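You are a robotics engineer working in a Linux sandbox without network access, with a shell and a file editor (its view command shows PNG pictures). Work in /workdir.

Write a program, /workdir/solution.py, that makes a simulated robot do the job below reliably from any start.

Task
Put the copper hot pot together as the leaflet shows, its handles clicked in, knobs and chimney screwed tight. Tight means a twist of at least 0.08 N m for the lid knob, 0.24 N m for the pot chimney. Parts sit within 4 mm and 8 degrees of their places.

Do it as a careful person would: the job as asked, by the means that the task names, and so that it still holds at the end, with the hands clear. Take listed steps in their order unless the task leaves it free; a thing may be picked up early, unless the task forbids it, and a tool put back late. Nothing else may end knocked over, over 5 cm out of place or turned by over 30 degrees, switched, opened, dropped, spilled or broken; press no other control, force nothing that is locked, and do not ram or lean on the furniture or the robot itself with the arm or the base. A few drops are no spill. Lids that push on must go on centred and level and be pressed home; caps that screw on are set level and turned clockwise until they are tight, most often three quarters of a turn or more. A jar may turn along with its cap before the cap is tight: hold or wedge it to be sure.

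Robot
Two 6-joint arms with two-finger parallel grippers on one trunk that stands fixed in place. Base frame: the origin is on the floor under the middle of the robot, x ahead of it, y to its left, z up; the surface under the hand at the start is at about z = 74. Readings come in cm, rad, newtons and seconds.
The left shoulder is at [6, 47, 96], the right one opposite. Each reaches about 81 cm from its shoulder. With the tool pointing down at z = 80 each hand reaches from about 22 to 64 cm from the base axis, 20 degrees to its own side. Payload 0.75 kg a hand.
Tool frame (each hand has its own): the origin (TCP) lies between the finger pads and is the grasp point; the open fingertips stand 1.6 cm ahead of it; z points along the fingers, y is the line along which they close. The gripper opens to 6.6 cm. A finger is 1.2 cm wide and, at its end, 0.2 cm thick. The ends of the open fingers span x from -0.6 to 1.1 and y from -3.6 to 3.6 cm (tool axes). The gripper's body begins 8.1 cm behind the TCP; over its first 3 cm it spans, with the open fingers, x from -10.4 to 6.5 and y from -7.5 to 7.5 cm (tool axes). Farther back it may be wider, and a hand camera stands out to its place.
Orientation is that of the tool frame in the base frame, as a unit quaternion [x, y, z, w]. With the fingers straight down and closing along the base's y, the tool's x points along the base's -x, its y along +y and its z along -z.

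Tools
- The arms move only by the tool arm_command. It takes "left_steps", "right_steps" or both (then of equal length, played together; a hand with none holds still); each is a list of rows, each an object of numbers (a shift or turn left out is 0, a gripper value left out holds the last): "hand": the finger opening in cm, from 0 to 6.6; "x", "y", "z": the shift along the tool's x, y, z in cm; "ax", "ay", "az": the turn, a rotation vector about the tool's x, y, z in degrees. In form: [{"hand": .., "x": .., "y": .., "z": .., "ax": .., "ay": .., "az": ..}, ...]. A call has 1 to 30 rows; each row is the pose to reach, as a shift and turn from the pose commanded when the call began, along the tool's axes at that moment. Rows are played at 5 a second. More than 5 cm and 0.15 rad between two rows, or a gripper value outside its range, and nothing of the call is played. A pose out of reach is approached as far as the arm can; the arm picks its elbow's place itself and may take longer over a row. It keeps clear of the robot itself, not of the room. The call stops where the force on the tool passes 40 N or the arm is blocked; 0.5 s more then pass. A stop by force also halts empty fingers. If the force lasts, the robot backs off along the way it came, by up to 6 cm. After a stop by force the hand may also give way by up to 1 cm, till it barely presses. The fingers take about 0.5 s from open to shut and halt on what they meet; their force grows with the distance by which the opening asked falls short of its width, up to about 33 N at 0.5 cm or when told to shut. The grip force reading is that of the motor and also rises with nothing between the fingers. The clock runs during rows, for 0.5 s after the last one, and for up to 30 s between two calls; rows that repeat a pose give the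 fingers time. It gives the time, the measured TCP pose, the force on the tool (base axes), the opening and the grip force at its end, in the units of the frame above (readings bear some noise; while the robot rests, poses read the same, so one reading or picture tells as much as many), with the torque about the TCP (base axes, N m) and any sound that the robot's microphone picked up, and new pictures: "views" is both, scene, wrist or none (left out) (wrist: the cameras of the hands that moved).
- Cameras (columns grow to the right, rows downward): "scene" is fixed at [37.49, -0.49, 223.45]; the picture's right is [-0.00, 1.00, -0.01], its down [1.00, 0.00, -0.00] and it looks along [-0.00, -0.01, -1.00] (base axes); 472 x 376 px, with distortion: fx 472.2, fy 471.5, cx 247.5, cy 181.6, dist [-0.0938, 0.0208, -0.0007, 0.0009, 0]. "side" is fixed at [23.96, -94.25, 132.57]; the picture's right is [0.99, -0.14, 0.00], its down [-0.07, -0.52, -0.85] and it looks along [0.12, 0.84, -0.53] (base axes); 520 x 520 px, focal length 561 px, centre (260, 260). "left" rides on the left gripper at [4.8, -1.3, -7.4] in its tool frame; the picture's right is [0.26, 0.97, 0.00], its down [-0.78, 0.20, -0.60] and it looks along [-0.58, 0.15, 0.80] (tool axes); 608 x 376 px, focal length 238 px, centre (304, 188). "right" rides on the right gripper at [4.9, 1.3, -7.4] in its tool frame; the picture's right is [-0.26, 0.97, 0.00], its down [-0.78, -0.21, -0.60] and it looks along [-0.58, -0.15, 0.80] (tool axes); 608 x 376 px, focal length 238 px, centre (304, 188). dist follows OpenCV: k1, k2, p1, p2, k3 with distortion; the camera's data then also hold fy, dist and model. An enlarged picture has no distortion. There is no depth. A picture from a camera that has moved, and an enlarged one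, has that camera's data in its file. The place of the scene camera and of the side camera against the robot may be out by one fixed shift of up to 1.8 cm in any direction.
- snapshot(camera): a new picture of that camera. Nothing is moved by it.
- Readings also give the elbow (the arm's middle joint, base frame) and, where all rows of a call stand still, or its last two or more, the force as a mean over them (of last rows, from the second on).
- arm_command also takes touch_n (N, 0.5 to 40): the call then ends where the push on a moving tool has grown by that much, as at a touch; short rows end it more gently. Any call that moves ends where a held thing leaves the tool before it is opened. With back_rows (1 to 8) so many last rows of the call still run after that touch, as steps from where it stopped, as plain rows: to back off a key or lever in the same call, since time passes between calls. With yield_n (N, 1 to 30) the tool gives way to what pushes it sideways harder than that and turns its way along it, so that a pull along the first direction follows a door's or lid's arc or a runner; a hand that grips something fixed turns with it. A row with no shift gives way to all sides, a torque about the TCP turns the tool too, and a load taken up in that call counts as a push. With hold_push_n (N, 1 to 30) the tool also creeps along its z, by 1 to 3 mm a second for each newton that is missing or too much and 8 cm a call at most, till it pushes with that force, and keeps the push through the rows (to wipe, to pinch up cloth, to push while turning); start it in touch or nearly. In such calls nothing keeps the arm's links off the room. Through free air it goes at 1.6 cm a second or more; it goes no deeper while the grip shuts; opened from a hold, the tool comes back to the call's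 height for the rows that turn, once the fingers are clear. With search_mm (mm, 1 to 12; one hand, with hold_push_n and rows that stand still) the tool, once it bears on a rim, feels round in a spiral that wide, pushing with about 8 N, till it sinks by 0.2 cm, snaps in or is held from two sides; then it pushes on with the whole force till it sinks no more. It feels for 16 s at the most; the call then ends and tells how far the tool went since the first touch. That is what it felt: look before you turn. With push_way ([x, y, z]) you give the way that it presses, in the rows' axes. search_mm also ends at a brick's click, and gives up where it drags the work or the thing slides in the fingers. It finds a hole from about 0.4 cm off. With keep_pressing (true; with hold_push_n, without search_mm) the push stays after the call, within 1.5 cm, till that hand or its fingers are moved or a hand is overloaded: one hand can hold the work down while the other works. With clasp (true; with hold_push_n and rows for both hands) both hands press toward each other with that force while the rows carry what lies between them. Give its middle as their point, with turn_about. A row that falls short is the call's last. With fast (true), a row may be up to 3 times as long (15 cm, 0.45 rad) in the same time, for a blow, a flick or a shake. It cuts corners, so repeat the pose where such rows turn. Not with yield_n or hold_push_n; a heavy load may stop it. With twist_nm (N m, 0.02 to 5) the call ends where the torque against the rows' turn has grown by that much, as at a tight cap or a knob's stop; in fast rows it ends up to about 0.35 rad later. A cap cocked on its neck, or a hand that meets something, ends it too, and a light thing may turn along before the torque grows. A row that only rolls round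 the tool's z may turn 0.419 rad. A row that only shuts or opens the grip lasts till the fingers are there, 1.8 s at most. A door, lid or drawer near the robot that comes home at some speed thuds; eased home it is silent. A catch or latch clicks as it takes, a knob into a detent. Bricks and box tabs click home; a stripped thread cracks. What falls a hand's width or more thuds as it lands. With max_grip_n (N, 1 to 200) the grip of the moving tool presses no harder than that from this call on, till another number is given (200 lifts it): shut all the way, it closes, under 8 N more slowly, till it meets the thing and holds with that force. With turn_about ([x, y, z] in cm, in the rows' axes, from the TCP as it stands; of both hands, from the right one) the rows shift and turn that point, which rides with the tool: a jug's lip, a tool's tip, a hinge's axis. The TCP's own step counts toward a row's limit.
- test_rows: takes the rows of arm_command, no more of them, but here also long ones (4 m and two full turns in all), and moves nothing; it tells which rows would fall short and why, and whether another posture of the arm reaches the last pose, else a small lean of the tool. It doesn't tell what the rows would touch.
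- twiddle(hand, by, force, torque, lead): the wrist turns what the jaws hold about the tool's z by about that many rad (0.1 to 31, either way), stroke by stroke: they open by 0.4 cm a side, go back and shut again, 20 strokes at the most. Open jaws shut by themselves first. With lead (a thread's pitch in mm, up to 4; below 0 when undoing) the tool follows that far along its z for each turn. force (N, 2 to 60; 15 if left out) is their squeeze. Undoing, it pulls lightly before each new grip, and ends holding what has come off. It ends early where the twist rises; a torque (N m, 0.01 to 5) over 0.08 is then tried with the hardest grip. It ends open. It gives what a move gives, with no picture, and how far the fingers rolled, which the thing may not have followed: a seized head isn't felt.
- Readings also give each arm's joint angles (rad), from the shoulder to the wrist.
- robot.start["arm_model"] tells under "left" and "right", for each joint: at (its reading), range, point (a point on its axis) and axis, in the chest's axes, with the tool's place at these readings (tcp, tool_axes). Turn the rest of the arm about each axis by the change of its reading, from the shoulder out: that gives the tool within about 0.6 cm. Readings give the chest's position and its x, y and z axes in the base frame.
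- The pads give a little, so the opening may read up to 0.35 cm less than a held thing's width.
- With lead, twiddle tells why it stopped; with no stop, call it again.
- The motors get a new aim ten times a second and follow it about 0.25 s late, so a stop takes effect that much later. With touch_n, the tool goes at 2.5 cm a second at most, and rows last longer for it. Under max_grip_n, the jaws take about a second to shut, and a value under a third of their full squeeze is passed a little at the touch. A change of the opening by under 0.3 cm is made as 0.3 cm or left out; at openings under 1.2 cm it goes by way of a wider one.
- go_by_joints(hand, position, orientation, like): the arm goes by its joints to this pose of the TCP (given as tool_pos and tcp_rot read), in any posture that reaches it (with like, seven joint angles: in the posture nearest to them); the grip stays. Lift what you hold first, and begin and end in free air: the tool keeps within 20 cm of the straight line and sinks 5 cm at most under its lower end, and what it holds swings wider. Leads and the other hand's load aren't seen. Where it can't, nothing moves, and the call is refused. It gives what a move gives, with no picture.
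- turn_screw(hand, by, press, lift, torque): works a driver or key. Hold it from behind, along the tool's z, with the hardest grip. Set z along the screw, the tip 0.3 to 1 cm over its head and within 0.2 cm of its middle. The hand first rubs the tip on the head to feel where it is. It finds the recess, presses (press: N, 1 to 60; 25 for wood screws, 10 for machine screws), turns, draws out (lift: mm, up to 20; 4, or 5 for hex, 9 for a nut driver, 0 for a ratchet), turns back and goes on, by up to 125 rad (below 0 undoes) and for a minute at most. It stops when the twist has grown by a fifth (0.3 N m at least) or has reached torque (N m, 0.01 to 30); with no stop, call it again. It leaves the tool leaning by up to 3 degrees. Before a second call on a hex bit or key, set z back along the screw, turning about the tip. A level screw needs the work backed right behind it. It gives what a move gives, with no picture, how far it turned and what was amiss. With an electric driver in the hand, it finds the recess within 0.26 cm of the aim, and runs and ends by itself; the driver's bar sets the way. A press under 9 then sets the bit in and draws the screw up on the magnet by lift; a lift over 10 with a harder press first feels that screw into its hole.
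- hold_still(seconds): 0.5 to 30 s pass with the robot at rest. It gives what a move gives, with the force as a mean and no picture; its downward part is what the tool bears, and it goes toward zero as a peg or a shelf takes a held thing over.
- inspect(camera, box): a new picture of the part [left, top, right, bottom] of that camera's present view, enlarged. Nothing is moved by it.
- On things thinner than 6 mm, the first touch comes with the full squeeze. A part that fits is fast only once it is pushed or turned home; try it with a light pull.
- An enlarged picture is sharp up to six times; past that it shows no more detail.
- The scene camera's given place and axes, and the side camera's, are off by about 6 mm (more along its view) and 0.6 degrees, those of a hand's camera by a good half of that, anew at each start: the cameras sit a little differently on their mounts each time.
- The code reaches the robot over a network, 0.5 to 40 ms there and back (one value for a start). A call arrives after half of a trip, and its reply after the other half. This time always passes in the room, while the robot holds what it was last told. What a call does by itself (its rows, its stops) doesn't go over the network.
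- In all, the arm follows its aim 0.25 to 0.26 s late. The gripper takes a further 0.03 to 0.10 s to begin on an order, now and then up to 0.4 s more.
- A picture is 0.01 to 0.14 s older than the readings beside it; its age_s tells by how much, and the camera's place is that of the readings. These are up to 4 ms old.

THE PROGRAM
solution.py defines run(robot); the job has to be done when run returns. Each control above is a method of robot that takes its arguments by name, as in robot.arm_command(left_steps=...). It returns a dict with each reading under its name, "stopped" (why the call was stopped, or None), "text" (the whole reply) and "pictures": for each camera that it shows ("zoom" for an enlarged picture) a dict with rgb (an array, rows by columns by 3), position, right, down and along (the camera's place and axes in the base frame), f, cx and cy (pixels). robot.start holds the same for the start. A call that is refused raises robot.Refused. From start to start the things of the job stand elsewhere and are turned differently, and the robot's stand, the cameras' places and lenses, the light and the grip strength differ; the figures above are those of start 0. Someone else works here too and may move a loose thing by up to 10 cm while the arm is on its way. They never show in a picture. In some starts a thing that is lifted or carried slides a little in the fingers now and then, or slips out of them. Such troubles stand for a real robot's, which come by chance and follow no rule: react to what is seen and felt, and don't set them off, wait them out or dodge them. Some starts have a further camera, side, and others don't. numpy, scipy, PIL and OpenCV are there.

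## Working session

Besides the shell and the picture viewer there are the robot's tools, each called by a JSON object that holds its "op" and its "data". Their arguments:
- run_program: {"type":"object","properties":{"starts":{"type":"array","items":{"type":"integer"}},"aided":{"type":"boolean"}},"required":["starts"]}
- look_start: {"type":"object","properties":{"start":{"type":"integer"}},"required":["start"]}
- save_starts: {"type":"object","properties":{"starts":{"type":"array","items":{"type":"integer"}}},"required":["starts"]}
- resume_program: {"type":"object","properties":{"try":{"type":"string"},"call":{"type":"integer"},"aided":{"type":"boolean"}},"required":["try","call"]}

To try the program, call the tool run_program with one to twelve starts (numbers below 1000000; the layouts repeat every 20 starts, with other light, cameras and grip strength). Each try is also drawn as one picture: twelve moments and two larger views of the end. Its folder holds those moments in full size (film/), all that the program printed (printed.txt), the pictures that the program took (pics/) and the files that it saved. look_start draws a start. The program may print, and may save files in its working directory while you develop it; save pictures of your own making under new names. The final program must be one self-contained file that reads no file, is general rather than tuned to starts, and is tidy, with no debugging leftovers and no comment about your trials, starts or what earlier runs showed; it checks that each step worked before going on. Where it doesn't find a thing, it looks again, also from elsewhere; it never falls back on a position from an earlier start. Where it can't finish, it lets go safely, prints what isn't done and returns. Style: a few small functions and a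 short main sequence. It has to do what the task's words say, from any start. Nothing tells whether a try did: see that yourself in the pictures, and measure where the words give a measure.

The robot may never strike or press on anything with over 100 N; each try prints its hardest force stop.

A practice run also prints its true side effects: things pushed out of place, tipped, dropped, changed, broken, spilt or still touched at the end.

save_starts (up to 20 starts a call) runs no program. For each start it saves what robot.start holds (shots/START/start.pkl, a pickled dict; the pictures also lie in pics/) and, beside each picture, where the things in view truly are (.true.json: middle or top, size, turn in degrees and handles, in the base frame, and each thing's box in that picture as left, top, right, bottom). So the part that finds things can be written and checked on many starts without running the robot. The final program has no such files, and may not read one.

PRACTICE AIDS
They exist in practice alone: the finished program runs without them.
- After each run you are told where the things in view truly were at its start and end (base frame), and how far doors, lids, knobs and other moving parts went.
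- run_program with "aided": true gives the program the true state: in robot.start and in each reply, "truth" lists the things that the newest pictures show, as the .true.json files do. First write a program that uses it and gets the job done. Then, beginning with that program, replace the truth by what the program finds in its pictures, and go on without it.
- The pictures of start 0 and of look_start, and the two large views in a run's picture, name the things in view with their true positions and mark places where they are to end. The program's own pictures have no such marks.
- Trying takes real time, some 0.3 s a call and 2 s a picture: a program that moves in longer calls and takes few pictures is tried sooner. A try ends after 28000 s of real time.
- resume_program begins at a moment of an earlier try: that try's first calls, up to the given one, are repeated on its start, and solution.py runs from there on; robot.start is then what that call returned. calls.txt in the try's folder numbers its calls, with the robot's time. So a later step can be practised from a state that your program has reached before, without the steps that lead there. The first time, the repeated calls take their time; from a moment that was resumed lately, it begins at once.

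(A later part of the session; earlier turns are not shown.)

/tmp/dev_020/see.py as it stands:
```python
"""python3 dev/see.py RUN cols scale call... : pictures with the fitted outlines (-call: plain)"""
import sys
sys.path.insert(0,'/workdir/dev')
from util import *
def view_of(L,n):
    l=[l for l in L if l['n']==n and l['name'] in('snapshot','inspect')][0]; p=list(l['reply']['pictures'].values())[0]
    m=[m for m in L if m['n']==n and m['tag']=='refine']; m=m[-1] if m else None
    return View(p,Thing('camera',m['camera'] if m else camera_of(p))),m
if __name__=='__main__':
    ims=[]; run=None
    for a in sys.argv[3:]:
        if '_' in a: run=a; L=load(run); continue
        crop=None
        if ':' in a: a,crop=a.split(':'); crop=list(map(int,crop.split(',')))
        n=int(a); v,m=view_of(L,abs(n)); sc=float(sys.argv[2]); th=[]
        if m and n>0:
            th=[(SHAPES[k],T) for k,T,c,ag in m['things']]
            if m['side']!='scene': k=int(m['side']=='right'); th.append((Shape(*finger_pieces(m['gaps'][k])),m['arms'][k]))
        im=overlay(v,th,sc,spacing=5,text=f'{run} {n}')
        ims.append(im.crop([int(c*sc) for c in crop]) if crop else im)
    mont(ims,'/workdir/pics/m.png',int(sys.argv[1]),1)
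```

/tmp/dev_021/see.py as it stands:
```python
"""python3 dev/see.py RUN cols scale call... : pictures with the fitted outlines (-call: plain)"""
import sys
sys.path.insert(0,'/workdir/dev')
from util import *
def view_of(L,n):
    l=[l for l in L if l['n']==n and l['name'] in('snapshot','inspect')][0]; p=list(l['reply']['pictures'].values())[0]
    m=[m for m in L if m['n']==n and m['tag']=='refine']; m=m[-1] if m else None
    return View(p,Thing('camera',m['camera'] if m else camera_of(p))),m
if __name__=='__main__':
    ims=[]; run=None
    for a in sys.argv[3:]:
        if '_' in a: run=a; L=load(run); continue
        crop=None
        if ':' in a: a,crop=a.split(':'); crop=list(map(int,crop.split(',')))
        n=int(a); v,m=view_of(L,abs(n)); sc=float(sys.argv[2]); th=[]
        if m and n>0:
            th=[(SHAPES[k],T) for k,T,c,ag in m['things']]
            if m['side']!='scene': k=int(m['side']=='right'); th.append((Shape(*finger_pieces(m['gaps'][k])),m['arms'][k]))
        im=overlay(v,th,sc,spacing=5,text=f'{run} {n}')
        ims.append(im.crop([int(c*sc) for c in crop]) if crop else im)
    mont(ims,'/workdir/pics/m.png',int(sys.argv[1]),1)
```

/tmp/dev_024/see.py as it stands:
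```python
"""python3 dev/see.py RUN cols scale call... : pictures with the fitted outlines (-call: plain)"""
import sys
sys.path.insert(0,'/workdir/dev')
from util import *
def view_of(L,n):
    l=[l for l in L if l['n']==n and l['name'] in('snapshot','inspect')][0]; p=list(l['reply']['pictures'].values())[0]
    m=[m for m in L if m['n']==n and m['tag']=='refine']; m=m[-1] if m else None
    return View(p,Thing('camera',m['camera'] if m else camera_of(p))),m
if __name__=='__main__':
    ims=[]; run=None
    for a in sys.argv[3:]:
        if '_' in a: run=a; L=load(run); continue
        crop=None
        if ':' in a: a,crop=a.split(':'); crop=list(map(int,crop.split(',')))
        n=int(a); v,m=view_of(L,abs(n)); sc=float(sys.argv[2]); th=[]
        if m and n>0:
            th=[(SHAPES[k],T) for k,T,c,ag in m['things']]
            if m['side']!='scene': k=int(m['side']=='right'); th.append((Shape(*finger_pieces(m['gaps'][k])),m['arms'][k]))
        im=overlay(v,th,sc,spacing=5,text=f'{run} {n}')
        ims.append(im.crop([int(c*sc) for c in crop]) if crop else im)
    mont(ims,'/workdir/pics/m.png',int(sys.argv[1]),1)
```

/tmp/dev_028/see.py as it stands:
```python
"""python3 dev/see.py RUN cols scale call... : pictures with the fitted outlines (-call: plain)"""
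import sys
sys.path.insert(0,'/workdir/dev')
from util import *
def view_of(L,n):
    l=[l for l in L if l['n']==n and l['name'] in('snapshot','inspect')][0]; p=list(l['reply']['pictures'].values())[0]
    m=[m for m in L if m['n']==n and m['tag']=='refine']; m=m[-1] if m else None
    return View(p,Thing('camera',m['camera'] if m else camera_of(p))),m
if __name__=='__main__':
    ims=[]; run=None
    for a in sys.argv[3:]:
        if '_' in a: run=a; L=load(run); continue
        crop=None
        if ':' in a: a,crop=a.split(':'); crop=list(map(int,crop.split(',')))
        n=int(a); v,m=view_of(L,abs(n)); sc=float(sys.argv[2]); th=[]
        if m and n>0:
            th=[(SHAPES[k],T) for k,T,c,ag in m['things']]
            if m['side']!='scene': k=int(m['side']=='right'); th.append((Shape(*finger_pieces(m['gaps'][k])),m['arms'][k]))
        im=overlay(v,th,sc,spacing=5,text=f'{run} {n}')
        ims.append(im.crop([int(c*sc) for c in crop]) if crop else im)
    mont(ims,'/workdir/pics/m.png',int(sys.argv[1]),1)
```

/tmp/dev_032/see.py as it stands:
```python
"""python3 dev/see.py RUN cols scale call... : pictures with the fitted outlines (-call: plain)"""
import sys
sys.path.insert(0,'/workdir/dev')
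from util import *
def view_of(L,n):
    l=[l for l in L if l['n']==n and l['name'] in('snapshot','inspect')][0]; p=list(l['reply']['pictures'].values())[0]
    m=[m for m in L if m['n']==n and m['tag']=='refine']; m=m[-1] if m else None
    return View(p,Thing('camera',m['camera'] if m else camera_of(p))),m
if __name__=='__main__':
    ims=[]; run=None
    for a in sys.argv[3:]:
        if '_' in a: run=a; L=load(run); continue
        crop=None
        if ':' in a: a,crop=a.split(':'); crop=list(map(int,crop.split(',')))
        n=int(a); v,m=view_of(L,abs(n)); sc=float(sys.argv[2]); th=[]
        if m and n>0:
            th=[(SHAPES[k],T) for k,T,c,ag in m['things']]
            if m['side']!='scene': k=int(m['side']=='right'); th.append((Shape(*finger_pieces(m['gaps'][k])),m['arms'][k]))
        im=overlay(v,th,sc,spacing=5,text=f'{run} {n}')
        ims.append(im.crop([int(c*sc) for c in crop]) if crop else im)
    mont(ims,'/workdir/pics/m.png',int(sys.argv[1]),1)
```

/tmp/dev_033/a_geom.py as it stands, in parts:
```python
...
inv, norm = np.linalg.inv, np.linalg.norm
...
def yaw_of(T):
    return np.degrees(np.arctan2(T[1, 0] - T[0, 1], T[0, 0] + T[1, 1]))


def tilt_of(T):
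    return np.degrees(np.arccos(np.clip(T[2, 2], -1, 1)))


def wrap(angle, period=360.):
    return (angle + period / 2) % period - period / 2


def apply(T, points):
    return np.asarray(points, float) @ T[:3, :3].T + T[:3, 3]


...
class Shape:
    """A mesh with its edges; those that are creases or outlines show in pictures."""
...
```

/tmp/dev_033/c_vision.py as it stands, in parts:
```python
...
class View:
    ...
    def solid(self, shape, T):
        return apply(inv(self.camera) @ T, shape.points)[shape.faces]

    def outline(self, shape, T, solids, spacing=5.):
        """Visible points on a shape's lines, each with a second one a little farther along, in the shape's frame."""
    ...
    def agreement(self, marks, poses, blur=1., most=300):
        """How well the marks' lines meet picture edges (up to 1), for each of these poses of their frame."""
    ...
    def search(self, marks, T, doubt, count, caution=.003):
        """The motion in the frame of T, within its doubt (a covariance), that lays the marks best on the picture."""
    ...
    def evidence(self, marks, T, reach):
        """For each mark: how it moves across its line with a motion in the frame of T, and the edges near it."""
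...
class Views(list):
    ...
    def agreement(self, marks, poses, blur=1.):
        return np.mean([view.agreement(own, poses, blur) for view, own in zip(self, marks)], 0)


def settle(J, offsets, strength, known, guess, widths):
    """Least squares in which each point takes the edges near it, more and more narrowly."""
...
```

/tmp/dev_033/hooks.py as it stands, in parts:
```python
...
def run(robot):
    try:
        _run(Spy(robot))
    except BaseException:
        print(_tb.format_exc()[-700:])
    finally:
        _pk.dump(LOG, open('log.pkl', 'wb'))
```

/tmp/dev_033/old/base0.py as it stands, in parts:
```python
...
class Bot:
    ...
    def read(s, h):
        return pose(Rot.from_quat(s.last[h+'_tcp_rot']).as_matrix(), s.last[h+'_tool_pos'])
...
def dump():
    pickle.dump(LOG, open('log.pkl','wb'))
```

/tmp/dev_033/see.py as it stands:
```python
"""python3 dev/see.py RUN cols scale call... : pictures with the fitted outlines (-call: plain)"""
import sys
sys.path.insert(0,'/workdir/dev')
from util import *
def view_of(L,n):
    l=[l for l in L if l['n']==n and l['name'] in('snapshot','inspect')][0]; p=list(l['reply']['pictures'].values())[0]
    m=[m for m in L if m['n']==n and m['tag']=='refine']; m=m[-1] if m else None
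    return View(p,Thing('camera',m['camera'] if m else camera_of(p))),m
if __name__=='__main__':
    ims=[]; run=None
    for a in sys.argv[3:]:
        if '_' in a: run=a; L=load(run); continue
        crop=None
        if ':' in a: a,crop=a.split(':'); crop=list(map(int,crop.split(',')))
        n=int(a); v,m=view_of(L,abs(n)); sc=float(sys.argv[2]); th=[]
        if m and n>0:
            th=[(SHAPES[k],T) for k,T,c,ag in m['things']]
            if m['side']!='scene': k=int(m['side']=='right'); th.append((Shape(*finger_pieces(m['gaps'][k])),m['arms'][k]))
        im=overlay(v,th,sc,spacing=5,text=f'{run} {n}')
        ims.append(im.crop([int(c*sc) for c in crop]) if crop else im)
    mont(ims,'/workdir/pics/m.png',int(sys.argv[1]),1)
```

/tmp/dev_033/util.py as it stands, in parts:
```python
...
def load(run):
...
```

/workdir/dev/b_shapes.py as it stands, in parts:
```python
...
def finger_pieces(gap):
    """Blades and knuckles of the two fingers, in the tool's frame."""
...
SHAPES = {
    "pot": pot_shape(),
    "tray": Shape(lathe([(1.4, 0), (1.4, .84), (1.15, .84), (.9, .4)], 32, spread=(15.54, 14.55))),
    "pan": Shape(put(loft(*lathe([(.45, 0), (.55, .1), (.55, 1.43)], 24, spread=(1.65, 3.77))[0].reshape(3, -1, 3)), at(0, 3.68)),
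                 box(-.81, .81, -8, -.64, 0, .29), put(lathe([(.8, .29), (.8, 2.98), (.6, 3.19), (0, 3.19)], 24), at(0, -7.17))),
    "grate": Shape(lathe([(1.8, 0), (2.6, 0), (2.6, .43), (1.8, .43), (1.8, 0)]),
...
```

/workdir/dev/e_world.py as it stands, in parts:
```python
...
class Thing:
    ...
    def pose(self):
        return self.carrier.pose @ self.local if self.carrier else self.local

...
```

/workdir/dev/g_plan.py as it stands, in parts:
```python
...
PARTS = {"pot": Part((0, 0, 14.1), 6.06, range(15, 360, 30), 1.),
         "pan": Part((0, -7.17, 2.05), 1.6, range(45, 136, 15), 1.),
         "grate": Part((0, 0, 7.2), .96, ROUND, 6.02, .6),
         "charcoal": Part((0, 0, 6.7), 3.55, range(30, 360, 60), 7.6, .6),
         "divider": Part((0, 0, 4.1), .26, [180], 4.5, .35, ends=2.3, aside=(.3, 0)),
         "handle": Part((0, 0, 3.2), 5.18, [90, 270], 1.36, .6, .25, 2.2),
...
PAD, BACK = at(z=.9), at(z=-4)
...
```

```bash
cd /workdir && cat > dev/t15.py <<'E'
import sys
sys.path.insert(0,'/workdir/dev')
from util import *
from see import view_of
from multiprocessing import Pool
SP=[(.3,.02,.4,2,4,4),(.5,.02,.8,4,15,5)]
def one(run):
    L=load(run); R=[]
    for l in L:
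        if l['name'] in('inspect','snapshot'): pic=l
        if l['tag']=='refine' and len(pic['who'])>3 and pic['who'][-4] in('lower_in','slide_in','advances'):
            s=l['side']=='right'; th=l['things']; k=[j for j,x in enumerate(th) if x[2]==l['side'] and x[0] in l['sought']]
            if not k: continue
            k=k[0]; kind=th[k][0]; v,m=view_of(L,l['n']); A=m['arms'][s]; T=th[k][1]; F=A@PAD
            solids=[v.solid(SHAPES[y[0]],y[1]) for y in th]+[v.solid(Shape(*finger_pieces(m['gaps'][s])),A)]
            marks=apply(inv(F)@T,v.outline(SHAPES[kind],T,solids,6. if kind=='lid' else 4.)); out=[]; base=np.diag((.03,.02,.03,.3,.5,.5))**2
            if len(marks)<20: continue
            mos=[]
            for sp,c in [(np.zeros(6),600)]+[(x,3000) for x in SP]:
                mo=v.search(marks,F,base+np.diag(sp)**2,c,.008); out.append(v.agreement(marks,(F@pose(mo[:3],mo[3:]))[None])[0]); mos.append(mo)
            R.append((run[-3:],l['n'],kind,np.array(out),mos[1],mos[2]))
    return R
if __name__=='__main__':
    R=sum(Pool(2).map(one,[r for r in sorted(os.listdir('/workdir/runs')) if r[:3]=='036']),[]); pickle.dump(R,open('/tmp/t15.pkl','wb'))
    for kind in PARTS:
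        G=np.array([r[3] for r in R if r[2]==kind])
        if len(G): print(kind,len(G),np.percentile(G[:,1]-G[:,0],[50,90,97,100]),np.percentile(G[:,2]-G[:,0],[50,90,97,100]))
    for r in R:
        if max(r[3][1:])-r[3][0]>.065 and r[0]!='199': print(*r[:4],np.round(r[4],1),np.round(r[5],1))
E
time python3 dev/t15.py
```

```text
pan 117 [-0.    0.02  0.06  0.11] [-0.01  0.02  0.05  0.1 ]
grate 38 [-0.    0.    0.    0.01] [-0.01 -0.    0.    0.01]
charcoal 36 [-0.    0.    0.02  0.03] [-0.01  0.    0.01  0.03]
divider 166 [0.04 0.08 0.11 0.16] [0.05 0.15 0.2  0.26]
handle 103 [0.03 0.07 0.21 0.26] [0.02 0.08 0.21 0.25]
lid 80 [0.   0.06 0.11 0.15] [-0.    0.06  0.12  0.15]
knob 71 [0.01 0.03 0.08 0.1 ] [0.01 0.03 0.08 0.1 ]
chimney 35 [0.   0.06 0.11 0.12] [-0.    0.03  0.09  0.12]
pipe 33 [0.   0.01 0.02 0.02] [-0.    0.01  0.01  0.01]
cap 33 [0.   0.01 0.01 0.02] [-0.    0.01  0.01  0.02]
180 189 divider [0.58 0.59 0.71] [ 0.   0.   0.  -0.4 -1.3 -0.2] [-0.9  0.  -0.1  0.3 38.1  5. ]
180 252 divider [0.51 0.56 0.66] [-0.2  0.   0.3 -0.6 -2.8 -1.1] [-0.9  0.  -0.4  2.3 34.3  5.2]
180 262 divider [0.53 0.53 0.69] [ 0.1  0.  -0.1  0.4  1.4  0.3] [-0.9  0.  -0.7  6.1 31.9  3.2]
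180 337 divider [0.54 0.56 0.7 ] [-0.  -0.   0.1 -0.2 -2.7 -0.4] [-1.1  0.  -0.5  5.  32.9  4.1]
180 386 handle [0.65 0.72 0.72] [-0.1 -0.   0.2 -1.   2.5 -0.6] [-0.1 -0.   0.2 -2.1  3.4 -1.5]
180 395 handle [0.54 0.75 0.76] [-0.1 -0.   0.2 -0.8 11.3  2.4] [-0.1 -0.   0.3 -0.4 13.5  1. ]
181 201 divider [0.43 0.48 0.61] [-0.5 -0.   0.  -0.6  0.3  0.1] [-0.7 -0.  -0.2  1.2 41.6  6.5]
181 255 divider [0.58 0.66 0.67] [ 0.1  0.  -0.  -0.3 -4.5 -0.5] [ 0.1 -0.   0.  -0.5 -5.1 -0.8]
181 270 divider [0.6  0.71 0.69] [ 0.1 -0.   0.1 -0.5 -6.4 -1.1] [ 0.1  0.   0.  -0.2 -5.6 -0.8]
181 272 divider [0.58 0.67 0.68] [ 0.1 -0.   0.1  0.  -5.1 -0.4] [ 0.1 -0.   0.1 -0.1 -5.8 -0.6]
181 287 divider [0.66 0.77 0.78] [ 0.  -0.   0.1 -0.6 -8.5 -1.2] [-0.  -0.   0.2 -0.6 -9.6 -1.3]
181 308 divider [0.49 0.56 0.55] [-0.   0.   0.2 -0.1 -3.2 -1.2] [-0.1  0.   0.2  0.  -4.2 -1.4]
181 317 divider [0.49 0.53 0.6 ] [ 0.1  0.  -0.1  0.6 -2.2 -0.1] [ -0.3  -0.    0.2  -0.8 -16.1  -2.4]
181 605 lid [0.63 0.76 0.78] [ 0.4  0.   0.4 -0.  -4.6 -0.4] [ 0.4 -0.   0.4 -0.6 -6.1 -0.4]
183 223 divider [0.53 0.6  0.6 ] [ 0.1 -0.   0.1 -0.1 -3.8 -0.4] [ 0.1 -0.   0.3 -0.4 -4.9 -0.9]
183 241 divider [0.43 0.49 0.52] [ 0.1 -0.   0.1 -0.4 -3.5 -0.5] [ -0.1  -0.    0.1  -0.5 -11.1  -1.5]
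183 291 divider [0.67 0.73 0.76] [-0.  -0.   0.1 -0.7 -4.6 -0.9] [-0.1 -0.   0.3 -3.7 -5.8 -1. ]
183 315 divider [0.49 0.57 0.57] [-0.1  0.   0.5  0.6  2.8 -1.4] [ 0.  -0.   0.5  0.8  6.  -0.8]
183 397 divider [0.52 0.59 0.58] [ 0.  -0.   0.  -0.3 -3.1 -0.3] [ 0.  -0.   0.  -0.3 -3.7 -0.6]
183 724 knob [0.41 0.5  0.5 ] [-0.1  0.   0.3  0.7  1.3 -2.3] [-0.2  0.   0.4  1.2  1.9 -1.2]
183 1060 chimney [0.52 0.64 0.63] [ 0.1 -0.  -0.1 -1.6 -1.6  1.7] [ 0.1  0.  -0.1 -1.3 -1.8  1.3]
183 1062 chimney [0.5  0.62 0.59] [ 0.1  0.  -0.1 -1.2 -1.7  3. ] [ 0.1 -0.  -0.1 -1.3 -1.4  3.7]
183 1071 chimney [0.57 0.64 0.62] [ 0.1  0.  -0.1 -0.9 -1.5  0.7] [ 0.1 -0.  -0.1 -1.3 -1.  -3.6]
185 201 divider [0.55 0.61 0.64] [-0.2 -0.   0.2 -0.3 -2.6  0. ] [ 0.3 -0.   0.3 -0.3 -9.9 -2.9]
185 233 divider [0.59 0.62 0.66] [-0.1 -0.   0.2 -0.3 -2.2 -0.8] [ 0.3 -0.   0.3 -0.6 -9.9 -2.1]
185 235 divider [0.59 0.69 0.66] [-0.2 -0.   0.3 -0.4 -3.2 -0.6] [-0.1 -0.   0.1 -0.1 -3.  -0.1]
185 243 divider [0.59 0.61 0.69] [ 0.  -0.   0.1 -0.9  0.4  0.4] [ -0.3  -0.    1.  -10.7  -0.6   0.2]
185 265 divider [0.35 0.52 0.51] [-0.3  0.   0.3 -0.6 -3.3 -1.7] [-0.4  0.   0.4 -1.1 -5.3 -2.6]
185 268 divider [0.49 0.64 0.61] [-0.3 -0.   0.3 -0.6 -2.9 -0.1] [-0.2 -0.   0.1 -0.7 -2.9 -0.1]
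185 336 divider [0.52 0.59 0.57] [-0.1 -0.   0.1 -0.2 -3.9 -0.2] [-0.1  0.   0.   0.1 -3.8 -0.4]
185 601 knob [0.32 0.4  0.4 ] [-0.2  0.   0.2 -0.   1.2 -1.8] [-0.2  0.   0.2  1.   0.9 -4. ]
186 79 pan [0.6  0.71 0.7 ] [-0.1 -0.   0.1 -0.7 -2.7 -1.3] [-0.1  0.   0.1 -1.1 -2.6 -0.9]
186 80 pan [0.45 0.51 0.52] [-0.1  0.   0.2 -1.4 -1.7 -0.7] [-0.2  0.   0.2 -2.5 -1.8  0.2]
186 205 divider [0.49 0.51 0.69] [-0.1 -0.   0.   0.2 -1.9  0.2] [-0.4  0.  -0.7  2.4 34.9  4.9]
186 216 divider [0.42 0.42 0.68] [-0.1 -0.   0.1 -0.2 -0.4 -0. ] [-1.   0.  -0.3  0.3 33.2  5.2]
186 253 divider [0.59 0.59 0.72] [ 0.  -0.   0.1 -0.4  0.2  0.1] [-0.6 -0.  -0.1  2.6 43.7  6.1]
186 275 divider [0.47 0.52 0.63] [-0.2  0.   0.1 -0.3 -1.8 -0.7] [-1.   0.  -0.1  2.5 33.   5.5]
186 287 divider [0.53 0.52 0.72] [ 0.  -0.   0.  -0.2 -0.1 -0.1] [-1.1  0.  -0.3  1.5 31.7  4.4]
186 360 divider [0.53 0.52 0.67] [ 0.   0.  -0.   0.1  0.  -0.2] [-1.3  0.  -0.2  0.5 33.9  4.9]
187 187 divider [0.51 0.62 0.77] [-0.2  0.  -0.  -0.5 -2.8 -0. ] [-0.8  0.  -0.5  2.2 35.5  5.4]
187 198 divider [0.52 0.56 0.75] [-0.1  0.   0.  -0.6 -0.3  0.1] [-1.2  0.  -0.1 -2.6 36.   6.6]
187 223 divider [0.61 0.68 0.68] [-0.2 -0.   0.2 -0.5 -2.6 -0.7] [-0.2 -0.   0.1 -0.3 -2.6 -0.5]
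187 239 divider [0.61 0.68 0.68] [-0.1 -0.   0.  -0.3 -6.1 -0.8] [ 0.2 -0.   0.2 -0.3 -9.7 -1. ]
187 250 divider [0.63 0.7  0.67] [-0.  -0.  -0.  -0.2 -6.9 -0.9] [-0.   0.  -0.2  0.1 -5.8 -0.6]
187 329 divider [0.52 0.52 0.7 ] [ 0.  -0.   0.1 -0.1  1.1  0.4] [-0.6 -0.  -0.2  1.9 44.   6.7]
187 397 divider [0.46 0.48 0.66] [ 0.   0.   0.1 -0.7 -1.1 -0.1] [-0.7 -0.  -0.1  1.2 43.3  7.1]
187 575 lid [0.76 0.83 0.83] [-0.   0.  -0.2 -1.6 -0.1 -0.9] [ 0.  -0.  -0.4 -2.6  0.4 -1.4]
188 101 pan [0.43 0.5  0.49] [-0.2  0.   0.3  0.5 -0.5 -0.9] [-0.2 -0.   0.2  0.5 -0.3 -1. ]
188 115 pan [0.41 0.5  0.49] [-0.3 -0.   0.4  0.4 -0.6 -0.9] [-0.3 -0.   0.4 -0.2 -0.8 -0.8]
188 232 divider [0.43 0.52 0.54] [-0.3 -0.   0.5  0.  -2.7 -1.7] [ 0.2 -0.   0.6  0.3 -9.1 -5.1]
188 234 divider [0.42 0.5  0.49] [-0.2 -0.   0.1 -0.4 -2.9 -0.2] [-0.2  0.  -0.  -0.6 -3.5  0.2]
188 272 divider [0.58 0.67 0.66] [-0.1 -0.   0.1 -0.1 -3.2 -0.8] [-0.1  0.  -0.  -0.1 -2.9 -0.7]
188 287 divider [0.6  0.66 0.67] [-0.2 -0.   0.1 -0.7 -6.2 -1.2] [ -0.3  -0.    0.2  -1.  -10.1  -2.2]
188 309 divider [0.43 0.56 0.55] [-0.2 -0.   0.  -0.3 -4.4 -0.4] [-0.2 -0.   0.1  0.  -5.  -1.2]
188 311 divider [0.47 0.57 0.56] [-0.2 -0.   0.  -0.6 -4.1 -0.2] [-0.2 -0.   0.2 -0.5 -3.3 -0. ]
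188 378 divider [0.54 0.62 0.61] [-0.1  0.  -0.1  0.1 -3.7  0.1] [-0.1 -0.  -0.1  0.1 -3.6  0.2]
189 223 divider [0.52 0.59 0.58] [-0.1 -0.   0.1 -0.1 -2.5 -0.4] [-0.1 -0.   0.1 -0.3 -3.  -0.7]
189 288 divider [0.5  0.58 0.69] [-0.2  0.  -0.1 -0.2 -4.1 -0.3] [ -0.5  -0.   -1.    9.8 -30.1  -2.7]
189 290 divider [0.51 0.64 0.63] [-0.3 -0.   0.1 -0.4 -2.7 -0.4] [-0.2 -0.  -0.  -0.4 -3.   0. ]
189 299 divider [0.38 0.45 0.47] [-0.1 -0.   0.   1.7  0.6  0.2] [ -0.2   0.   -0.   -0.3 -11.6  -1.7]
189 485 handle [0.5  0.57 0.57] [-0.1 -0.   0.2 -0.3  2.  -0.4] [-0.  -0.   0.2  0.1  1.9 -0.5]
189 548 lid [0.69 0.81 0.81] [ 0.1 -0.   0.1  0.9 -2.3  0. ] [-0.1  0.   0.  -0.7 -1.9 -2. ]
189 593 lid [0.8  0.89 0.88] [-0.2 -0.  -0.   0.5  1.7 -0.5] [-0.1  0.  -0.1  0.2  1.2 -0.9]
189 754 knob [0.37 0.47 0.45] [-0.2  0.   0.2 -0.5  1.5  1.7] [-0.2 -0.   0.2 -0.8  1.2 -1. ]
191 185 divider [0.63 0.65 0.78] [-0.  -0.   0.1  0.2 -2.2  0.4] [-0.8  0.  -0.5  2.1 36.2  3.7]
191 276 divider [0.65 0.67 0.79] [ 0.   0.   0.  -0.6 -1.5 -0. ] [-0.9  0.  -0.5  1.9 33.4  3.4]
191 522 handle [0.51 0.58 0.56] [-0.1 -0.   0.3 -0.5  2.  -0.4] [-0.2 -0.   0.4 -0.5  3.1 -1.1]
191 650 lid [0.71 0.72 0.83] [ 0.   0.   0.   0.6 -1.5 -0.7] [ 0.8  0.   0.9  0.3 -7.  -0.3]
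191 662 lid [0.74 0.88 0.88] [ 0.3  0.  -0.2  1.1  0.2  0.2] [ 0.3 -0.  -0.1  1.  -0.2  0.1]
191 664 lid [0.73 0.81 0.83] [ 0.4  0.   0.4 -0.5 -3.4  0.4] [ 0.6  0.   0.4 -1.1 -8.4  0.6]
191 677 lid [0.77 0.84 0.84] [ 0.3 -0.  -0.1  0.7  0.5 -0.5] [ 0.3 -0.  -0.1  1.5  0.6 -1.2]
191 692 lid [0.78 0.84 0.85] [ 0.3  0.  -0.4  0.3  2.1  0.4] [ 0.3 -0.  -0.4  2.   1.1 -0.5]
194 177 divider [0.5  0.55 0.57] [-0.1 -0.   0.  -0.2 -4.4  0.1] [  0.3  -0.    0.   -0.1 -11.1  -0.8]
194 213 divider [0.52 0.57 0.59] [-0.1  0.   0.   0.1 -3.9 -0.9] [  0.3  -0.    0.4  -0.9 -11.   -3.5]
194 215 divider [0.58 0.67 0.66] [-0.1 -0.   0.  -0.2 -1.9 -0.3] [-0.1 -0.   0.1 -0.3 -4.6 -0.4]
194 274 divider [0.58 0.63 0.65] [-0.2  0.   0.1 -0.7 -5.8 -1.2] [  0.3  -0.    0.1  -0.  -10.7  -2.5]
194 333 divider [0.6  0.67 0.67] [-0.1  0.   0.   0.1 -4.3 -0.8] [-0.1 -0.   0.1 -0.5 -4.8 -0.5]
194 335 divider [0.57 0.64 0.63] [-0.1 -0.   0.2 -0.4 -3.7 -1. ] [-0.2 -0.   0.3 -0.8 -4.6 -1.1]
194 953 chimney [0.6  0.67 0.64] [-0.1 -0.   0.1 -0.2  1.  -1.6] [-0.1 -0.   0.1 -0.1  1.1 -2.3]
197 188 divider [0.59 0.61 0.76] [-0.1 -0.   0.2 -0.  -3.1  0.3] [-0.7  0.  -0.6  2.7 34.3  4.2]
197 190 divider [0.62 0.63 0.71] [ 0.1  0.  -0.1  0.   0.6  0.1] [-0.7  0.  -0.4  2.3 36.3  4.3]
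197 199 divider [0.62 0.62 0.78] [-0.  -0.   0.   0.  -0.5  0.1] [-1.1  0.  -0.4  0.1 32.7  3.9]
197 264 divider [0.58 0.62 0.73] [-0.1  0.   0.2  0.  -3.2 -0.8] [-0.9  0.  -0.6  2.2 37.7  4.8]
197 275 divider [0.63 0.64 0.79] [ 0.  -0.   0.   0.4 -2.7 -0. ] [-0.6  0.  -1.1  8.4 33.5  2.8]
real	5m18.013s
user	9m26.891s
sys	0m1.637s
```

```bash
cd /workdir && for r in runs/036*; do echo "-- $(basename $r)"; python3 dev/pecks.py $(basename $r) 0 2000 handle 2>/dev/null | awk '$2=="peck"' | grep -E "z(9|10|11)\.[0-9]+ yaw" | grep -E "est \[ *-?1[01]\." | cut -c1-150; done 2>&1 | head -70
```

```text
-- 036_start180
368 peck 1.01 est [11.45  0.01] z10.71 yaw-90.4 tilt [ 0.11 -0.53] ag 0.67 | true [11.4   0.09] z[10.7 16.5] yaw -179 t1 potT0
378 peck 1.04 est [11.37 -0.01] z10.75 yaw-90.0 tilt [ 0.08 -0.34] ag 0.66 | true [11.32  0.03] z[10.8 16.6] yaw -178 t1 potT0
386 peck 1.03 est [11.25 -0.  ] z10.72 yaw-90.5 tilt [ 0.68 -0.55] ag 0.64 | true [11.26  0.12] z[10.7 16.5] yaw -179 t4 potT0
395 peck 0.89 est [10.93  0.03] z10.59 yaw-90.8 tilt [ 0.96 -0.49] ag 0.52 | true [10.82  0.06] z[10.4 16.3] yaw -179 t13 potT0
405 peck 0.08 est [11.32 -0.01] z9.79 yaw-90.2 tilt [ 0.47 -0.13] ag 0.71 | true [11.32  0.03] z[ 9.9 15.6] yaw -180 t2 potT0
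481 peck -0.03 est [-11.49   0.  ] z9.68 yaw89.9 tilt [-0.72 -0.01] ag 0.64 | true [-11.5   -0.02] z[ 9.7 15.5] yaw 0 t2 potT0
526 peck 0.05 est [-11.41   0.01] z9.71 yaw89.5 tilt [-0.    0.02] ag 0.00 | true [-11.37   0.03] z[ 9.6 15.3] yaw 0 t0 potT0
561 peck 0.04 est [-11.38   0.01] z9.68 yaw89.5 tilt [0.02 0.01] ag 0.00 | true [-11.37   0.03] z[ 9.6 15.3] yaw 0 t0 potT0
624 peck 0.21 est [11.41 -0.  ] z9.66 yaw-89.5 tilt [0.03 0.06] ag 0.00 | true [11.36 -0.  ] z[ 9.6 15.3] yaw -180 t0 potT0
802 peck 0.13 est [-11.37  -0.  ] z9.64 yaw89.7 tilt [0.06 0.01] ag 0.00 | true [-11.45  -0.03] z[ 9.6 15.3] yaw 0 t0 potT0
935 peck 0.64 est [-11.37  -0.  ] z9.64 yaw89.7 tilt [0.06 0.01] ag 0.00 | true [-11.41   0.06] z[ 9.6 15.3] yaw 0 t0 potT0
1052 peck 0.06 est [-11.36  -0.  ] z9.64 yaw89.8 tilt [ 0.05 -0.01] ag 0.45 | true [-11.45  -0.03] z[ 9.6 15.3] yaw 0 t0 potT0
1081 peck 0.08 est [-11.36  -0.  ] z9.63 yaw89.8 tilt [ 0.05 -0.01] ag 0.00 | true [-11.45  -0.03] z[ 9.6 15.3] yaw 0 t0 potT0
-- 036_start181
429 peck 0.28 est [11.4  0. ] z9.99 yaw-89.9 tilt [-0.5  -0.35] ag 0.68 | true [11.44 -0.09] z[10.2 15.9] yaw -180 t1 potT0
504 peck 0.09 est [-11.39   0.  ] z9.81 yaw90.0 tilt [ 0.25 -0.04] ag 0.52 | true [-11.45  -0.  ] z[ 9.9 15.6] yaw 1 t0 potT0
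549 peck 0.03 est [-11.44   0.01] z9.71 yaw89.5 tilt [-0.04  0.03] ag 0.00 | true [-11.45  -0.  ] z[ 9.6 15.3] yaw 0 t0 potT0
619 peck 0.08 est [-11.4    0.01] z9.65 yaw89.6 tilt [0.04 0.02] ag 0.53 | true [-11.36   0.18] z[ 9.6 15.3] yaw 0 t0 potT0
662 peck 0.18 est [-11.39   0.01] z9.64 yaw89.7 tilt [0.05 0.02] ag 0.00 | true [-11.36   0.18] z[ 9.6 15.3] yaw 0 t0 potT0
850 peck 0.21 est [11.36  0.02] z9.66 yaw-89.2 tilt [0.02 0.05] ag 0.00 | true [11.47  0.07] z[ 9.6 15.3] yaw -179 t0 potT0
987 peck 0.65 est [-11.38   0.01] z9.62 yaw89.9 tilt [0.07 0.02] ag 0.84 | true [-11.34  -0.04] z[ 9.6 15.3] yaw 0 t0 potT0
1100 peck 0.05 est [11.36  0.01] z9.65 yaw-89.2 tilt [0.02 0.05] ag 0.00 | true [-11.42   0.01] z[ 9.6 15.3] yaw 0 t0 potT0
1133 peck 0.11 est [11.36  0.01] z9.66 yaw-89.2 tilt [0.02 0.05] ag 0.00 | true [-11.42   0.01] z[ 9.6 15.3] yaw 0 t0 potT0
-- 036_start183
485 peck 1.15 est [11.4   0.01] z10.85 yaw-89.9 tilt [ 0.02 -0.36] ag 0.65 | true [11.34 -0.03] z[10.8 16.6] yaw -178 t1 potT0
493 peck 1.09 est [11.42  0.01] z10.81 yaw-90.0 tilt [-0.19  0.  ] ag 0.67 | true [11.34 -0.03] z[10.8 16.6] yaw -178 t1 potT0
506 peck 1.14 est [11.44 -0.04] z10.84 yaw-90.0 tilt [-0.08 -0.37] ag 0.65 | true [11.4  -0.11] z[10.8 16.6] yaw -178 t1 potT0
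515 peck 0.69 est [11.19  0.07] z10.36 yaw-90.8 tilt [ 1.78 -0.95] ag 0.65 | true [11.07  0.03] z[10.2 16.2] yaw -180 t6 potT0
598 peck 0.11 est [-11.4   -0.03] z9.82 yaw90.0 tilt [0.46 0.11] ag 0.58 | true [-11.45  -0.03] z[ 9.9 15.6] yaw 0 t0 potT0
640 peck 0.14 est [11.41 -0.  ] z9.70 yaw-90.9 tilt [0.02 0.04] ag 0.00 | true [11.41 -0.06] z[ 9.6 15.3] yaw -180 t0 potT0
674 peck 0.18 est [-11.4   -0.03] z9.68 yaw90.0 tilt [ 0.03 -0.02] ag 0.00 | true [-11.41   0.06] z[ 9.6 15.3] yaw 0 t0 potT0
734 peck 0.17 est [-11.38  -0.03] z9.65 yaw90.1 tilt [ 0.07 -0.03] ag 0.00 | true [11.41 -0.04] z[ 9.6 15.3] yaw -180 t0 potT0
922 peck 0.16 est [11.38 -0.  ] z9.67 yaw-90.8 tilt [0.06 0.04] ag 0.00 | true [-11.45   0.2 ] z[ 9.6 15.3] yaw 0 t0 potT0
1060 peck 0.97 est [11.38 -0.  ] z9.67 yaw-90.7 tilt [0.06 0.03] ag 0.00 | true [11.36 -0.15] z[ 9.6 15.3] yaw -180 t0 potT0
1071 peck 0.66 est [11.38 -0.  ] z9.67 yaw-90.7 tilt [0.06 0.03] ag 0.00 | true [11.36 -0.15] z[ 9.6 15.3] yaw -180 t0 potT0
1200 peck -0.02 est [11.38 -0.  ] z9.67 yaw-90.7 tilt [0.06 0.03] ag 0.00 | true [11.36  0.05] z[ 9.6 15.3] yaw -180 t0 potT0
1254 peck 0.20 est [11.37 -0.  ] z9.67 yaw-90.8 tilt [0.06 0.04] ag 0.41 | true [11.36  0.05] z[ 9.6 15.3] yaw -180 t0 potT0
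-- 036_start185
381 peck 0.11 est [11.43  0.02] z9.83 yaw-90.3 tilt [ 0.01 -0.08] ag 0.45 | true [11.37  0.1 ] z[ 9.8 15.6] yaw -179 t1 potT0
462 peck -0.00 est [-11.4    0.02] z9.71 yaw89.8 tilt [-0.26  0.08] ag 0.38 | true [-11.41   0.06] z[ 9.7 15.5] yaw 1 t0 potT0
511 peck 0.02 est [-11.41   0.02] z9.71 yaw89.6 tilt [-0.03  0.03] ag 0.00 | true [-11.41   0.06] z[ 9.6 15.3] yaw 0 t0 potT0
547 peck -0.06 est [-11.39   0.02] z9.68 yaw89.7 tilt [-0.    0.03] ag 0.00 | true [-11.41   0.06] z[ 9.6 15.3] yaw 0 t0 potT0
613 peck 0.28 est [-11.38   0.02] z9.66 yaw89.7 tilt [0.02 0.03] ag 0.00 | true [-11.41   0.05] z[ 9.6 15.3] yaw 0 t0 potT0
790 peck 0.30 est [11.38  0.01] z9.69 yaw-90.0 tilt [ 0.03 -0.03] ag 0.00 | true [11.41 -0.04] z[ 9.6 15.3] yaw -180 t0 potT0
923 peck 0.81 est [-11.38   0.01] z9.65 yaw89.8 tilt [0.04 0.04] ag 0.00 | true [-11.37  -0.1 ] z[ 9.6 15.3] yaw 0 t0 potT0
1040 peck 0.07 est [-11.38   0.01] z9.65 yaw89.8 tilt [0.03 0.03] ag 0.00 | true [-11.41   0.04] z[ 9.6 15.3] yaw 0 t0 potT0
1069 peck 0.08 est [-11.38   0.01] z9.65 yaw89.8 tilt [0.03 0.03] ag 0.00 | true [-11.41   0.04] z[ 9.6 15.3] yaw 0 t0 potT0
-- 036_start186
393 peck 0.09 est [11.43  0.03] z9.80 yaw-90.3 tilt [ 0.   -0.28] ag 0.56 | true [11.41  0.05] z[ 9.7 15.5] yaw -179 t1 potT0
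469 peck 0.12 est [-11.41  -0.01] z9.84 yaw89.7 tilt [ 0.06 -0.06] ag 0.55 | true [-11.41   0.11] z[ 9.9 15.6] yaw 0 t1 potT0
515 peck -0.01 est [-11.44   0.02] z9.71 yaw89.5 tilt [-0.05  0.03] ag 0.00 | true [-11.41   0.11] z[ 9.6 15.3] yaw 0 t0 potT0
552 peck 0.01 est [11.41 -0.  ] z9.68 yaw-90.0 tilt [0.04 0.02] ag 0.00 | true [-11.41   0.11] z[ 9.6 15.3] yaw 0 t0 potT0
614 peck 0.19 est [-11.4    0.02] z9.65 yaw89.8 tilt [0.01 0.03] ag 0.00 | true [11.4  -0.09] z[ 9.6 15.3] yaw -180 t0 potT0
798 peck 0.25 est [11.38 -0.  ] z9.64 yaw-89.9 tilt [0.09 0.02] ag 0.00 | true [-11.41   0.06] z[ 9.6 15.3] yaw 0 t0 potT0
930 peck 0.64 est [11.38 -0.  ] z9.64 yaw-89.9 tilt [0.1  0.01] ag 0.43 | true [11.45  0.03] z[ 9.6 15.3] yaw -180 t0 potT0
1047 peck -0.00 est [11.38 -0.  ] z9.64 yaw-89.9 tilt [0.09 0.01] ag 0.00 | true [-11.45   0.22] z[ 9.6 15.3] yaw 0 t0 potT0
1077 peck 0.06 est [11.37 -0.  ] z9.63 yaw-90.0 tilt [0.1  0.01] ag 0.00 | true [11.4  -0.09] z[ 9.6 15.3] yaw -180 t0 potT0
-- 036_start187
429 peck 0.08 est [-11.43   0.02] z9.80 yaw89.5 tilt [ 0.41 -0.02] ag 0.55 | true [-11.34   0.03] z[ 9.7 15.5] yaw 0 t1 potT0
524 peck 0.18 est [11.46  0.  ] z9.90 yaw-90.3 tilt [-0.23  0.09] ag 0.52 | true [11.42 -0.01] z[ 9.9 15.6] yaw -180 t0 potT0
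575 peck -0.08 est [-11.39   0.01] z9.70 yaw89.8 tilt [0.02 0.01] ag 0.00 | true [11.42 -0.01] z[ 9.6 15.3] yaw -180 t0 potT0
618 peck 0.45 est [-11.38   0.01] z9.68 yaw89.8 tilt [0.03 0.01] ag 0.00 | true [11.42 -0.01] z[ 9.6 15.3] yaw -180 t0 potT0
634 peck 0.45 est [-11.38   0.01] z9.68 yaw89.8 tilt [0.03 0.01] ag 0.00 | true [11.42 -0.01] z[ 9.6 15.3] yaw -180 t0 potT0
648 peck -0.03 est [-11.38   0.01] z9.68 yaw89.8 tilt [0.03 0.01] ag 0.00 | true [11.42 -0.01] z[ 9.6 15.3] yaw -180 t0 potT0
713 peck 0.33 est [-11.37   0.01] z9.67 yaw89.8 tilt [0.04 0.01] ag 0.00 | true [-11.4    0.09] z[ 9.6 15.3] yaw 0 t0 potT0
895 peck 0.21 est [-11.36   0.01] z9.66 yaw89.8 tilt [0.04 0.01] ag 0.00 | true [11.37 -0.11] z[ 9.6 15.3] yaw 179 t0 potT0
1038 peck 0.67 est [-11.36   0.01] z9.66 yaw89.8 tilt [0.04 0.01] ag 0.62 | true [-11.4    0.25] z[ 9.6 15.3] yaw 0 t0 potT0
1161 peck 0.05 est [-11.36   0.01] z9.66 yaw89.8 tilt [0.04 0.01] ag 0.00 | true [11.46  0.03] z[ 9.6 15.3] yaw -180 t0 potT0
1199 peck 0.07 est [11.36 -0.  ] z9.61 yaw-90.2 tilt [0.06 0.03] ag 0.00 | true [11.46  0.03] z[ 9.6 15.3] yaw -180 t0 potT0
```

```bash
cd /workdir && cat > dev/hyaw.py <<'E'
import sys
sys.path.insert(0,'/workdir/dev')
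from util import *
kind=sys.argv[2] if len(sys.argv)>2 else 'handle'; name={'handle':'loop handle','divider':'broth divider'}[kind]; rows=[]
for r in sorted(os.listdir('/workdir/runs')):
    if r[:3] not in sys.argv[1].split(','): continue
    L=pickle.load(open(f'/workdir/runs/{r}/log.pkl','rb')); k=0; lift=None; first=True
    for l in L:
        if l['name'] in('inspect','snapshot'): pic=l
        if l['tag']=='placed' and l['kind']==kind: k+=1; first=True
        if l['tag']=='refine':
            h=[x for x in l['things'] if x[0]==kind and x[2]==l['side']]; tr=pic['reply'].get('truth') or []
            if not h: continue
            T=h[0][1]; P=l['things'][2][1]; t=[t for t in tr if name in t['name']]; p=[t for t in tr if 'hot pot' in t['name']]
            if not t: continue
            t=min(t,key=lambda t:norm(np.array(t['centre'])-apply(T,SHAPES[kind].middle))); e=wrap(yaw_of(T)-t['yaw']-90*(kind=='handle'),180)
            if 'lift' in pic['who']: lift=e
            if 'line_up' in pic['who'] and p:
                A=l['arms'][l['side']=='right']; out=(T[:2,3]-P[:2,3])/norm(T[:2,3]-P[:2,3])
                last=(lift,e,wrap(yaw_of(P)-p[0]['yaw'],180),A[:2,0]@out,180-tilt_of(A),yaw_of(inv(A)@T@pose(turn=(180,0,0))))
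        if l['tag']=='peck' and first and any(x[0]==kind and x[2] in('left','right') for x in ref['things']):
            first=False; rows.append((k,l['down'],*last))
        if l['tag']=='refine': ref=l
R=np.array(rows,float)
for k in sorted(set(R[:,0])):
    for d in (0,1):
        Q=R[(R[:,0]==k)&(R[:,1]==d)]
        if len(Q): print(int(k),'down' if d else 'FAIL',len(Q),'lift/held/pot err',Q[:,2:5].mean(0),'sd',Q[:,2:5].std(0),'rel',np.round(Q[:,3]-Q[:,4],1)[:14],'cam out %.1f pitch %.0f'%(Q[:,5].mean(),Q[:,6].mean()))
E
python3 dev/hyaw.py 035,036; python3 dev/hyaw.py 035,036 divider
```

```text
Traceback (most recent call last):
  File "/workdir/dev/hyaw.py", line 21, in <module>
    if l['tag']=='peck' and first and any(x[0]==kind and x[2] in('left','right') for x in ref['things']):
                                                                                          ^^^
NameError: name 'ref' is not defined
Traceback (most recent call last):
  File "/workdir/dev/hyaw.py", line 21, in <module>
    if l['tag']=='peck' and first and any(x[0]==kind and x[2] in('left','right') for x in ref['things']):
                                                                                          ^^^
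NameError: name 'ref' is not defined
```

```bash
cd /workdir && sed -i "s/        if l\['tag'\]=='refine':$/        if l['tag']=='refine':\n            ref=l/; /if l\['tag'\]=='refine': ref=l/d" dev/hyaw.py && python3 dev/hyaw.py 035,036; python3 dev/hyaw.py 035,036 divider
```

```text
0 FAIL 11 lift/held/pot err [-0.38 -0.59  0.06] sd [1.34 1.16 0.45] rel [-0.9  1.9 -0.2 -1.1 -0.9  0.  -2.  -2.2 -0.2 -0.7 -0.9] cam out 0.8 pitch 5
0 down 12 lift/held/pot err [-0.38 -0.4   0.1 ] sd [0.61 0.63 0.21] rel [-0.  -1.  -1.   0.  -0.   1.1 -1.2 -0.8 -1.  -1.  -1.  -0.1] cam out 0.5 pitch 4
1 FAIL 1 lift/held/pot err [-0.69 -6.03  0.08] sd [0. 0. 0.] rel [-6.1] cam out 1.0 pitch 0
1 down 22 lift/held/pot err [-0.55 -0.58 -0.01] sd [0.4  0.39 0.4 ] rel [-0.3 -0.1 -0.  -0.9 -1.  -1.   0.1 -0.9 -1.  -0.8 -0.  -1.1 -0.9 -0. ] cam out 0.9 pitch 2
0 down 24 lift/held/pot err [0.25 0.21 0.16] sd [0.42 0.37 0.36] rel [ 0.1 -0.   0.   0.1  0.  -0.1  0.3  0.   0.1  0.   0.1  0.  -1.   0. ] cam out 1.0 pitch 0
1 FAIL 9 lift/held/pot err [0.19 0.34 0.28] sd [0.3  0.29 0.24] rel [-0.1  0.1  0.  -0.1 -0.1 -0.2  0.7  0.1  0.1] cam out 1.0 pitch 1
1 down 15 lift/held/pot err [0.27 0.34 0.15] sd [0.45 0.46 0.39] rel [ 0.2 -0.   0.8  1.1  0.2 -0.1 -0.2  1.1  0.1 -0.2  0.  -0.2  0.1 -0. ] cam out 1.0 pitch 0
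2 FAIL 1 lift/held/pot err [0.14 0.06 0.11] sd [0. 0. 0.] rel [-0.1] cam out 1.0 pitch 0
2 down 23 lift/held/pot err [0.15 0.21 0.2 ] sd [0.38 0.37 0.36] rel [-0.2 -0.1 -0.4  0.1 -0.1  0.9 -0.3  0.  -0.1  0.1 -0.4 -0.2 -0.1 -0. ] cam out 1.0 pitch 1
3 FAIL 5 lift/held/pot err [ 3.68 18.08 -0.2 ] sd [ 7.49 35.84  0.18] rel [ 0.4 90.   0.1 -0.   0.9] cam out 1.0 pitch 0
3 down 19 lift/held/pot err [0.19 0.39 0.12] sd [0.39 0.41 0.38] rel [ 0.9  0.1  0.1  0.1 -0.3  0.8  0.1  0.3 -0.   0.5  0.   0.2 -0.  -0.1] cam out 1.0 pitch 0
```

```bash
cd /workdir && cat > dev/t16.py <<'E'
"""held handle: yaw found with a free prior, against truth"""
import sys
sys.path.insert(0,'/workdir/dev')
from util import *
from see import view_of
from multiprocessing import Pool
def one(run):
    L=load(run); R=[]; seen=0; grip=None
    for l in L:
        if l['name'] in('inspect','snapshot'): pic=l
        if l['tag']=='refine' and 'take' in pic['who'] and l['sought']==['handle']: tk=l
        if l['tag']=='follow': fo=l if not any(x for x in []) else fo
        if l['name']=='arm_command' and l['who'][-3:]==['grip','play','call'] and 'take' in l['who']: grip=fo['got']
        if l['tag']=='refine' and l['sought']==['handle'] and pic['who'][-4] in('lift','lower_in'):
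            s=l['side']=='right'; th=l['things']; k=[j for j,x in enumerate(th) if x[2]==l['side']]
            if not k or (pic['who'][-4]=='lower_in' and seen!=1): continue
            seen=1 if pic['who'][-4]=='lift' else 0
            k=k[0]; v,m=view_of(L,l['n']); A=m['arms'][s]; T=th[k][1]; F=A@PAD
            t=[t for t in pic['reply'].get('truth') or [] if 'loop handle' in t['name']]
            if not t: continue
            t=min(t,key=lambda t:norm(np.array(t['centre'])-apply(T,SHAPES['handle'].middle))); e=wrap(yaw_of(T)-t['yaw']-90,180)
            solids=[v.solid(SHAPES[y[0]],y[1]) for y in th]+[v.solid(Shape(*finger_pieces(m['gaps'][s])),A)]
            marks=apply(inv(F)@T,v.outline(SHAPES['handle'],T,solids,4.)); out=[]
            for sp in((.08,.03,.08,.5,.7,3),):
                D=np.diag(sp)**2; x=np.zeros(6); G=F
                for reach in(6,3,3):
                    J,o,st=v.evidence(marks,G,reach); mo,inf=settle(J,o,st,inv(D),-x,np.geomspace(reach/2,max(.7,reach/6),8)); x=x+mo; G=F@pose(x[:3],x[3:])
                out.append(wrap(yaw_of(G@inv(F)@T)-t['yaw']-90,180)); out.append(inv(inf)[5,5]**.5)
                mo=v.search(marks,F,D,1500,.003); out.append(wrap(yaw_of(F@pose(mo[:3],mo[3:])@inv(F)@T)-t['yaw']-90,180))
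            H=tk['things'][k][1]; kept=wrap(yaw_of(A@inv(grip)@H)-t['yaw']-90,180)
            R.append((int(run[-3:]),l['n'],seen,e,kept,*out))
    return R
if __name__=='__main__':
    R=np.array(sum(Pool(2).map(one,[r for r in sorted(os.listdir('/workdir/runs')) if r[:3] in('035','036')]),[]))
    for s in(1,0):
        Q=R[(R[:,2]==s)&(abs(R[:,3])<4)]; print('lift' if s else 'pot',len(Q),'now, kept, fit, sd, search: mean',Q[:,3:].mean(0),'sd',Q[:,3:].std(0))
    print(R[abs(R[:,3])>1.4])
E
time python3 dev/t16.py
```

```text
lift 46 now, kept, fit, sd, search: mean [-0.47 -0.23 -0.65  0.45 -0.07] sd [0.78 0.78 0.56 0.08 0.48]
pot 45 now, kept, fit, sd, search: mean [-0.49 -0.24 -0.59  0.47 -0.12] sd [0.78 0.84 0.67 0.07 0.48]
[[162.   385.     1.    -1.48  -1.19  -1.83   0.56  -0.57]
 [170.   383.     1.     3.34   3.63  -0.41   0.39  -0.44]
 [170.   389.     0.     3.16   3.82   0.29   0.45   0.45]
 [180.   357.     1.    -1.51  -1.49  -1.35   0.61  -0.2 ]
 [180.   362.     0.    -1.67  -1.49  -2.51   0.61  -0.39]
 [183.   468.     1.    -1.88  -1.28  -2.     0.62  -0.18]
 [183.   473.     0.    -1.62  -1.03  -1.08   0.58   0.02]
 [199.   537.     0.    -5.83  -5.47  -1.5    0.57  -0.  ]]
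real	0m18.583s
user	0m32.904s
sys	0m0.519s
```

```bash
cd /workdir && python3 - <<'E'
s=open('dev/t16.py').read()
s=s.replace("""inv(F)@T)-t['yaw']-90,180))
            H=""","""inv(F)@T)-t['yaw']-90,180))
                for reaches in((6,3,3),(3,3),(2,2)):
                    x=mo.copy(); G=F@pose(x[:3],x[3:])
                    for reach in reaches:
                        J,o,st=v.evidence(marks,G,reach); m2,inf=settle(J,o,st,inv(D),-x,np.geomspace(reach/2,max(.7,reach/6),8)); x=x+m2; G=F@pose(x[:3],x[3:])
                    out.append(wrap(yaw_of(G@inv(F)@T)-t['yaw']-90,180))
            H=""")
open('dev/t16.py','w').write(s)
E
python3 dev/t16.py; python3 dev/see.py 2 2 036_start183 468:130,60,480,330 473:130,60,480,330 -468:130,60,480,330 -473:130,60,480,330
```

```text
lift 46 now, kept, fit, sd, search: mean [-0.47 -0.23 -0.65  0.45 -0.07 -0.66 -0.66 -0.68] sd [0.78 0.78 0.56 0.08 0.48 0.56 0.56 0.56]
pot 45 now, kept, fit, sd, search: mean [-0.49 -0.24 -0.59  0.47 -0.12 -0.59 -0.59 -0.61] sd [0.78 0.84 0.67 0.07 0.48 0.67 0.65 0.67]
[[162.   385.     1.    -1.48  -1.19  -1.83   0.56  -0.57  -1.84  -1.83  -1.8 ]
 [170.   383.     1.     3.34   3.63  -0.41   0.39  -0.44  -0.44  -0.44  -0.47]
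 [170.   389.     0.     3.16   3.82   0.29   0.45   0.45   0.26   0.25   0.34]
 [180.   357.     1.    -1.51  -1.49  -1.35   0.61  -0.2   -1.36  -1.35  -1.4 ]
 [180.   362.     0.    -1.67  -1.49  -2.51   0.61  -0.39  -2.54  -2.37  -2.12]
 [183.   468.     1.    -1.88  -1.28  -2.     0.62  -0.18  -2.    -1.99  -2.01]
 [183.   473.     0.    -1.62  -1.03  -1.08   0.58   0.02  -1.08  -1.06  -1.16]
 [199.   537.     0.    -5.83  -5.47  -1.5    0.57  -0.    -1.49  -1.48  -1.49]]
```

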